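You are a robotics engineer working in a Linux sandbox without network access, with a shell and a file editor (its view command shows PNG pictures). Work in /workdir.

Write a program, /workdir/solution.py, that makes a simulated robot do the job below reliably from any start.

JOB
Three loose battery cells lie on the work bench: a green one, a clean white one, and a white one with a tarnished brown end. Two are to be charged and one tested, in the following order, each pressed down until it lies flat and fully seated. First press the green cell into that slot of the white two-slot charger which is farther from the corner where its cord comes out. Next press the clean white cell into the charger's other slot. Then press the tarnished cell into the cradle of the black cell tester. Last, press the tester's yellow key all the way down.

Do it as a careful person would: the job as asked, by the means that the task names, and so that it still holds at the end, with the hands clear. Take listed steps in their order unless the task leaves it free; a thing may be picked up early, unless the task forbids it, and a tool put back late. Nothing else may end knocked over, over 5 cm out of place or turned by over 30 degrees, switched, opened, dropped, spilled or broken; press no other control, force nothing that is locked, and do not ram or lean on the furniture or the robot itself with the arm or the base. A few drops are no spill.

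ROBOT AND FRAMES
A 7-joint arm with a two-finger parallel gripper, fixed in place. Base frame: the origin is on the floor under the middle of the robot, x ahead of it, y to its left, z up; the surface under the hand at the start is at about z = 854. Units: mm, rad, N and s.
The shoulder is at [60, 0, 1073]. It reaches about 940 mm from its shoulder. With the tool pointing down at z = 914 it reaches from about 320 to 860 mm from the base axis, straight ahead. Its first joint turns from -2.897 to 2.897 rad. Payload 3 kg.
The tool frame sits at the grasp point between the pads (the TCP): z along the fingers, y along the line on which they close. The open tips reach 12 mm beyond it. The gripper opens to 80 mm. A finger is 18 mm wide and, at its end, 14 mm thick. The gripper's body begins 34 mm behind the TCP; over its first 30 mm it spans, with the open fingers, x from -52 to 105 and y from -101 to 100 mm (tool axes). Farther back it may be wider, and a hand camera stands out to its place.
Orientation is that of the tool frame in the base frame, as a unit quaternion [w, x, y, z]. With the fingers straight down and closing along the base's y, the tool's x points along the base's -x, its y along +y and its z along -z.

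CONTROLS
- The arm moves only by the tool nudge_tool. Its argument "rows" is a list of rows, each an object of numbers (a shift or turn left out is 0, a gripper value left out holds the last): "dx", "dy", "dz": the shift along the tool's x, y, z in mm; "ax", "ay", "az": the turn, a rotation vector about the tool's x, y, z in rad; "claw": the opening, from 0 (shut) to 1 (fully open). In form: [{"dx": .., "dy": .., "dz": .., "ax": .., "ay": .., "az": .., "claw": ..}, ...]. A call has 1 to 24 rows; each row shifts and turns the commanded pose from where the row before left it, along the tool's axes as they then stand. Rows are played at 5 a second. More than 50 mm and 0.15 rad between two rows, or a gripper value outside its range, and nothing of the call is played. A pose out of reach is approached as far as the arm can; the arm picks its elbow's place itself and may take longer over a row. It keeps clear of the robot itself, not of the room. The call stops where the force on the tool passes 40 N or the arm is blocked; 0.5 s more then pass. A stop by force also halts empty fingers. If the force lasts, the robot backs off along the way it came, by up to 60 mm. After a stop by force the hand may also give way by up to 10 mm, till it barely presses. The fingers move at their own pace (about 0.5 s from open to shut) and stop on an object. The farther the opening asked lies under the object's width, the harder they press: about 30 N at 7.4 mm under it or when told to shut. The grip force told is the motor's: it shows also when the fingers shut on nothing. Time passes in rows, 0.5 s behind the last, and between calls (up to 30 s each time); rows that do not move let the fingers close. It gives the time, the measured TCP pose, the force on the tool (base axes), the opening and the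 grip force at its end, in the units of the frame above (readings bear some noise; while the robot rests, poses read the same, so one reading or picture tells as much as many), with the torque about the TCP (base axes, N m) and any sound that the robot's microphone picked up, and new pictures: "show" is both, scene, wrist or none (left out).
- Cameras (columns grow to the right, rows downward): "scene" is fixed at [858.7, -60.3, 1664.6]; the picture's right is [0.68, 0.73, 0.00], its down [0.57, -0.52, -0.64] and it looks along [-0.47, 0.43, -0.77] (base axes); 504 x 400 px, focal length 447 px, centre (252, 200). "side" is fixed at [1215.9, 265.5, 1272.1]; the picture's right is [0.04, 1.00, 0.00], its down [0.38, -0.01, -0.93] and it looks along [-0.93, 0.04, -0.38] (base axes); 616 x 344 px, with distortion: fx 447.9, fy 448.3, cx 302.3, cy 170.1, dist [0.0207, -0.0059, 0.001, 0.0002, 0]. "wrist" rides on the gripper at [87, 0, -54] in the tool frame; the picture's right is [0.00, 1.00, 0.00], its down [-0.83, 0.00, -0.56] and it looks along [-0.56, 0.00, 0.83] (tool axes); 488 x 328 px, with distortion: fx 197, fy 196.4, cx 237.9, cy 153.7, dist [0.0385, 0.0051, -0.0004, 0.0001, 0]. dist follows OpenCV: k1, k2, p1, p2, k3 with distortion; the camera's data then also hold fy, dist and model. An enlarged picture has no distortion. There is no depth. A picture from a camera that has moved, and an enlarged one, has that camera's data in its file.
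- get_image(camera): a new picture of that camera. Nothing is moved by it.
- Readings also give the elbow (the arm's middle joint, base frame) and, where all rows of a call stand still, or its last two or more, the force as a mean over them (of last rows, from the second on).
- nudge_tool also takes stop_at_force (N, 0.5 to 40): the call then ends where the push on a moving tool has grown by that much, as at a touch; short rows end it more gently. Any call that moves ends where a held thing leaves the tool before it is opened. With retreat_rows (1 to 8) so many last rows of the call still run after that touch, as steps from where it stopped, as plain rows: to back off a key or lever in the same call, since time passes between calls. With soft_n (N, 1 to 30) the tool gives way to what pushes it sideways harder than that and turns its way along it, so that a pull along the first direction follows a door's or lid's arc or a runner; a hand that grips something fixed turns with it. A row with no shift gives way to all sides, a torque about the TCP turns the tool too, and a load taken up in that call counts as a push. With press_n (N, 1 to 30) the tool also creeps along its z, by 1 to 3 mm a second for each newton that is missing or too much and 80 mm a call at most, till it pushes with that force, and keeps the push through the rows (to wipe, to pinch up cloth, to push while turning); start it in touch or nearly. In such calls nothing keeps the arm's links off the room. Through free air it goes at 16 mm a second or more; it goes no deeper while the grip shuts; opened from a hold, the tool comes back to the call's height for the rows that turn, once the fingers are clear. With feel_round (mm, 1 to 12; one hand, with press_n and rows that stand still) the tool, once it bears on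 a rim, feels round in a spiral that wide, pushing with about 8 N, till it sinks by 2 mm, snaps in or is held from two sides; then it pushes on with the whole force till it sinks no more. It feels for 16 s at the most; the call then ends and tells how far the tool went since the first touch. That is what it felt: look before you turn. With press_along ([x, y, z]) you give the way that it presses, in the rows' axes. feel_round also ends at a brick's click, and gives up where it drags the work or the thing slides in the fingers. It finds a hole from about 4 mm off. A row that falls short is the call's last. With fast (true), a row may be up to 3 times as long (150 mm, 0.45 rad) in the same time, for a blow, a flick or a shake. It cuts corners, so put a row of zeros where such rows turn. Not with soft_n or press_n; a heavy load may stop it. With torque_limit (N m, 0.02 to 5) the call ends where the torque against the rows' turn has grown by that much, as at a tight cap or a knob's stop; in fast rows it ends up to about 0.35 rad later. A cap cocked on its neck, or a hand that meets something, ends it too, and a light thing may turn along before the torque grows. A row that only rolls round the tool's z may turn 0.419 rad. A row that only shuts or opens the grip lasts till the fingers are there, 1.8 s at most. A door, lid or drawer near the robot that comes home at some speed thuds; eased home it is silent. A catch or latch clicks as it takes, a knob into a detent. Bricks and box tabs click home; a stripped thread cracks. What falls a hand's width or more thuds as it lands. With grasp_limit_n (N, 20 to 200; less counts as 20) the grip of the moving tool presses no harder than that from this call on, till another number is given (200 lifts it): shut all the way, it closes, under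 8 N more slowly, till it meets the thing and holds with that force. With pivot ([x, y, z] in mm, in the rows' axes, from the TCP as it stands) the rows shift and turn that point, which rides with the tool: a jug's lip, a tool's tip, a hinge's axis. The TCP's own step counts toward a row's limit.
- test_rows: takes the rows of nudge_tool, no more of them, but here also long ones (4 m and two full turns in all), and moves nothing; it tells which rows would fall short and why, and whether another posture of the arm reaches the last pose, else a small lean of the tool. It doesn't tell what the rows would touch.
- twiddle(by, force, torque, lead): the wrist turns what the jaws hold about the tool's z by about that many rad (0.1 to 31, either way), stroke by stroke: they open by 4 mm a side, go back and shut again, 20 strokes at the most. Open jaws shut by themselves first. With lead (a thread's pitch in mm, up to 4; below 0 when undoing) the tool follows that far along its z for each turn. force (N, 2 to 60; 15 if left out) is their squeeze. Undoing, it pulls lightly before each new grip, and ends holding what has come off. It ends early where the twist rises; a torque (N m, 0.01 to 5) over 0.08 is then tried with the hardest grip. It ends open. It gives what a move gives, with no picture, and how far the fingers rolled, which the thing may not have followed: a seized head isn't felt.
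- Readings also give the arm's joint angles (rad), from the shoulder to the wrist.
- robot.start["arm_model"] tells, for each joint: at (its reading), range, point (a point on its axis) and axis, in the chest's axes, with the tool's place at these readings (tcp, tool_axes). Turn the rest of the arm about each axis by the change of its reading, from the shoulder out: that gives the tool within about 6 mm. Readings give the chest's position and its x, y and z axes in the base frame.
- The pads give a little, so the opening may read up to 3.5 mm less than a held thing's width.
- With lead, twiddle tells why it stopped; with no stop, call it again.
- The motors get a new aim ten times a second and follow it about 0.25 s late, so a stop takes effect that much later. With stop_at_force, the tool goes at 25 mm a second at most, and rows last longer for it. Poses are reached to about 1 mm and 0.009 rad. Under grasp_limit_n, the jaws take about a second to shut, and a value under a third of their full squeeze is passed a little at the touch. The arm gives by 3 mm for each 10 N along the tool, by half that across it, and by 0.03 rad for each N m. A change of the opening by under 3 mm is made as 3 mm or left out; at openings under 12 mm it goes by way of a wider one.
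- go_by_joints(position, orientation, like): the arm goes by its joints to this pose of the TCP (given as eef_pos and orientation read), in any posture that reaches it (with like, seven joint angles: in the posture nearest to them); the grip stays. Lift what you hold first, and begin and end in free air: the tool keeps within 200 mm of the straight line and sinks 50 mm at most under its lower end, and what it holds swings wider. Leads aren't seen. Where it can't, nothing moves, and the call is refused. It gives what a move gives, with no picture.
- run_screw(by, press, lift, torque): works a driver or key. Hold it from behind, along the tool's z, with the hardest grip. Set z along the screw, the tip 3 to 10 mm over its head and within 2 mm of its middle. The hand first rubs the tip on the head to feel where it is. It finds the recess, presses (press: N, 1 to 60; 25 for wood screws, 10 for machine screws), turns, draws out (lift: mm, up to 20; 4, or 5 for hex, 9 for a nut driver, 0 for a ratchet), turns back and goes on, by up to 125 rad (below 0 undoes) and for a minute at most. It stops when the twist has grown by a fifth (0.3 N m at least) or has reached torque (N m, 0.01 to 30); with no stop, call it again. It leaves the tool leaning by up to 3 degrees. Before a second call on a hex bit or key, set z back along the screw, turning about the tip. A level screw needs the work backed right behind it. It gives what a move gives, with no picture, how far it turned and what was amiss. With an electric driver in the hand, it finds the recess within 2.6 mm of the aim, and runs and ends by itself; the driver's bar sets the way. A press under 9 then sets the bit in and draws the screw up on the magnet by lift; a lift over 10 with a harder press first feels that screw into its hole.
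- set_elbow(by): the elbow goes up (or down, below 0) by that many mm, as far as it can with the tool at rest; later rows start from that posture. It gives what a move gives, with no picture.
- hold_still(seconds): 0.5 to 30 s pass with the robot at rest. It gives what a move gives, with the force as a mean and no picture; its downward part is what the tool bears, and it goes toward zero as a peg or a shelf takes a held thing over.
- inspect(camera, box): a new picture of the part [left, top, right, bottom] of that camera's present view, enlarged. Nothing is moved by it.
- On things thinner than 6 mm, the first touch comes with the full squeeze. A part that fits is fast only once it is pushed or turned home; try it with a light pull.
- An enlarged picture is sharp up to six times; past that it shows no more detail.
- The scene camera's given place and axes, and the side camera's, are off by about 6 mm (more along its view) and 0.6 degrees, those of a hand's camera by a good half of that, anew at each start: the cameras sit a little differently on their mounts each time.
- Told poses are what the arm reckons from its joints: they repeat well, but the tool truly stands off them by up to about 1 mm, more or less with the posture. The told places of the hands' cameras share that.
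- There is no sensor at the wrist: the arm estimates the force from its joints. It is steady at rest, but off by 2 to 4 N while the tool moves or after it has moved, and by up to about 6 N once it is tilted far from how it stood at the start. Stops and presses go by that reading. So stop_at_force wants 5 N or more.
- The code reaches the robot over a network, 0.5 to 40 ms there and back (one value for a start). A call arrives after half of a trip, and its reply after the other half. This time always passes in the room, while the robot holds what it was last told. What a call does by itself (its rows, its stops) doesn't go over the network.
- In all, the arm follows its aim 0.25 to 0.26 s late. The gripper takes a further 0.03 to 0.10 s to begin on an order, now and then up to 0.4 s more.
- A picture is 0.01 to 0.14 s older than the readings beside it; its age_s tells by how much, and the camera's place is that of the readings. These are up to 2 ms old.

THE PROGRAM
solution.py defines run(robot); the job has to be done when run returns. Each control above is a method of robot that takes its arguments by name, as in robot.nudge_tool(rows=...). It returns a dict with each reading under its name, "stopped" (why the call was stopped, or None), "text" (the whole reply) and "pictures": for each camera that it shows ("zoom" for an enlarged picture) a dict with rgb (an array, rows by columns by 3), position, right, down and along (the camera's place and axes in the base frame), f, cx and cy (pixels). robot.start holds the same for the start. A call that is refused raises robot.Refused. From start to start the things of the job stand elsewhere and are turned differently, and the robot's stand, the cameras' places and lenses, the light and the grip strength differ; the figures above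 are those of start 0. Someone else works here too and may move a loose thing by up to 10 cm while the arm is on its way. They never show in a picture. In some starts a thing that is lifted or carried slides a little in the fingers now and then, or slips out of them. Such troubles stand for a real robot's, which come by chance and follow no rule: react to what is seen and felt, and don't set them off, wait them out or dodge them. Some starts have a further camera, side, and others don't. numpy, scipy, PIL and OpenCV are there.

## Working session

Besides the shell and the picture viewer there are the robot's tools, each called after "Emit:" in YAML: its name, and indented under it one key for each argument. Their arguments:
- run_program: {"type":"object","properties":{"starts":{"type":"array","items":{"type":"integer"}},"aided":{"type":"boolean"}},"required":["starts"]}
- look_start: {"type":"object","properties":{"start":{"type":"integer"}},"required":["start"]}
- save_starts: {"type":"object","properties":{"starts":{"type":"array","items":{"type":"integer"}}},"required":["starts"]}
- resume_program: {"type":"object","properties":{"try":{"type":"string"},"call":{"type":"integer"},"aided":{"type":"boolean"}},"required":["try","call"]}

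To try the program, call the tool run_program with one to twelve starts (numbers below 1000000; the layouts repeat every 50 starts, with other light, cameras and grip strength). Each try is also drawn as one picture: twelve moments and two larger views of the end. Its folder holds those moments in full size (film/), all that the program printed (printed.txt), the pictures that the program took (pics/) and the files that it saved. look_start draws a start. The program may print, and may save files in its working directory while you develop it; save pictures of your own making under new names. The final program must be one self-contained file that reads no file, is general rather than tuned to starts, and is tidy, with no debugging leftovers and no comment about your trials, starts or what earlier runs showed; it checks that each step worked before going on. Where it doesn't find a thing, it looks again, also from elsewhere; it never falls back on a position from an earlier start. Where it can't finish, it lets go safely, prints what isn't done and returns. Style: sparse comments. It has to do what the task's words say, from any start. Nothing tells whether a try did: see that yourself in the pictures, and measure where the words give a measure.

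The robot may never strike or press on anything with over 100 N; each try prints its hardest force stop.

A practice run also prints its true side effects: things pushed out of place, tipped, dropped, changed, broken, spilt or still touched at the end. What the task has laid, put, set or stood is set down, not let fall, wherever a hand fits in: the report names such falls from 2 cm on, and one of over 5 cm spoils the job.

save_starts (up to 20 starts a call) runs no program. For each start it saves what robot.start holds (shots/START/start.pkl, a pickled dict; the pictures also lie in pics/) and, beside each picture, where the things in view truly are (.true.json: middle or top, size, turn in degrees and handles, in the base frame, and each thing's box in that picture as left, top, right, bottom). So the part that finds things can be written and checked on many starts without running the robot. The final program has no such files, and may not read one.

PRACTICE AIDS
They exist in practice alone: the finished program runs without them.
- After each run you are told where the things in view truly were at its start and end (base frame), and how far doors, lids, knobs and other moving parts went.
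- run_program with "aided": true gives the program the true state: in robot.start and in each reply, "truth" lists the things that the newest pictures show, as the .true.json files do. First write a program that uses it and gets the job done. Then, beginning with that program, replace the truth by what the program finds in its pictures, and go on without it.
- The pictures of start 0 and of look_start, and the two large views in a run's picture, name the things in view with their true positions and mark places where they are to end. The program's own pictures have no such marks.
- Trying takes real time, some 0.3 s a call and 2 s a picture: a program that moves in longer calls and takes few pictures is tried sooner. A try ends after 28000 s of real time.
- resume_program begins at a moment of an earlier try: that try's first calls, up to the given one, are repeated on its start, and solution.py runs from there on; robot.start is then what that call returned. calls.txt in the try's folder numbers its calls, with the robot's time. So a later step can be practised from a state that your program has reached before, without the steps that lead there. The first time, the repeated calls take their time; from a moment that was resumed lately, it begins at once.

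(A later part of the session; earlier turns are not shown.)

View /tmp/endcheck.png

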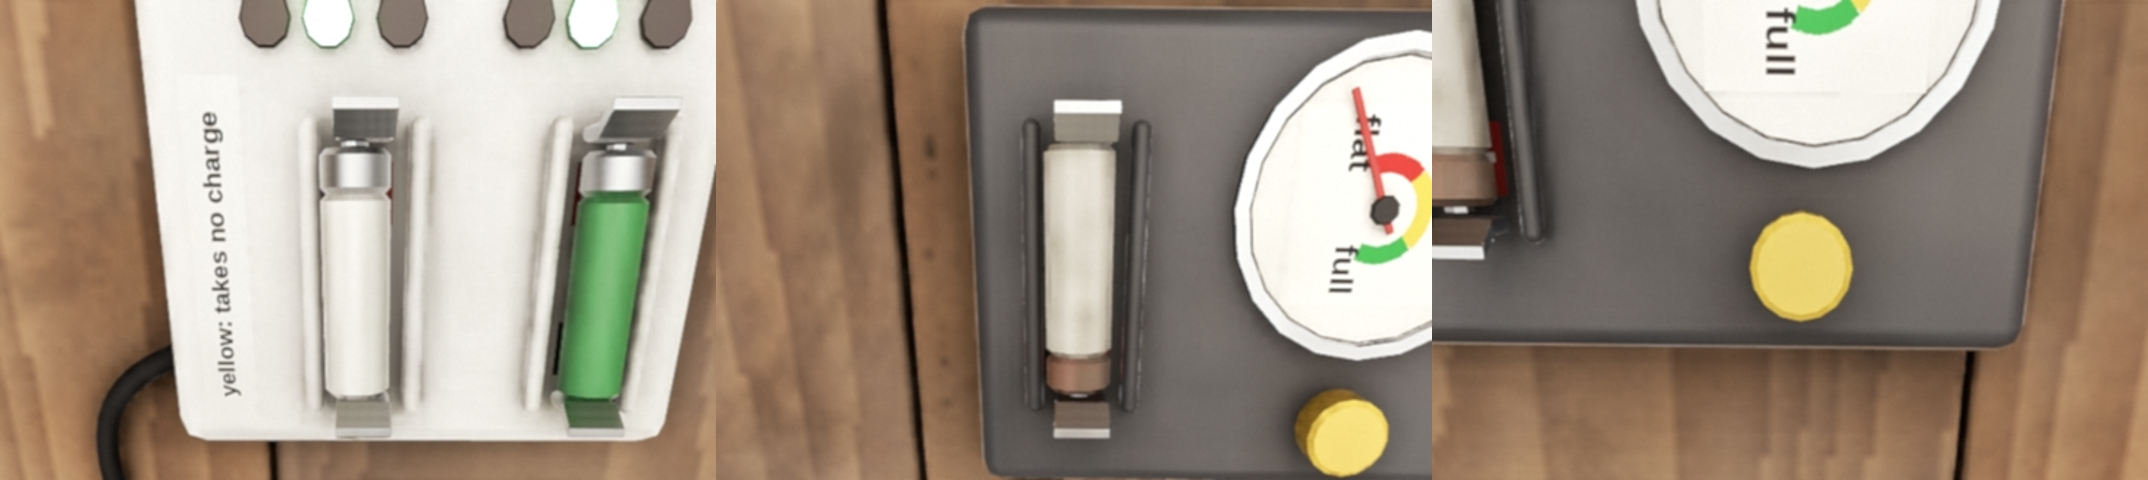

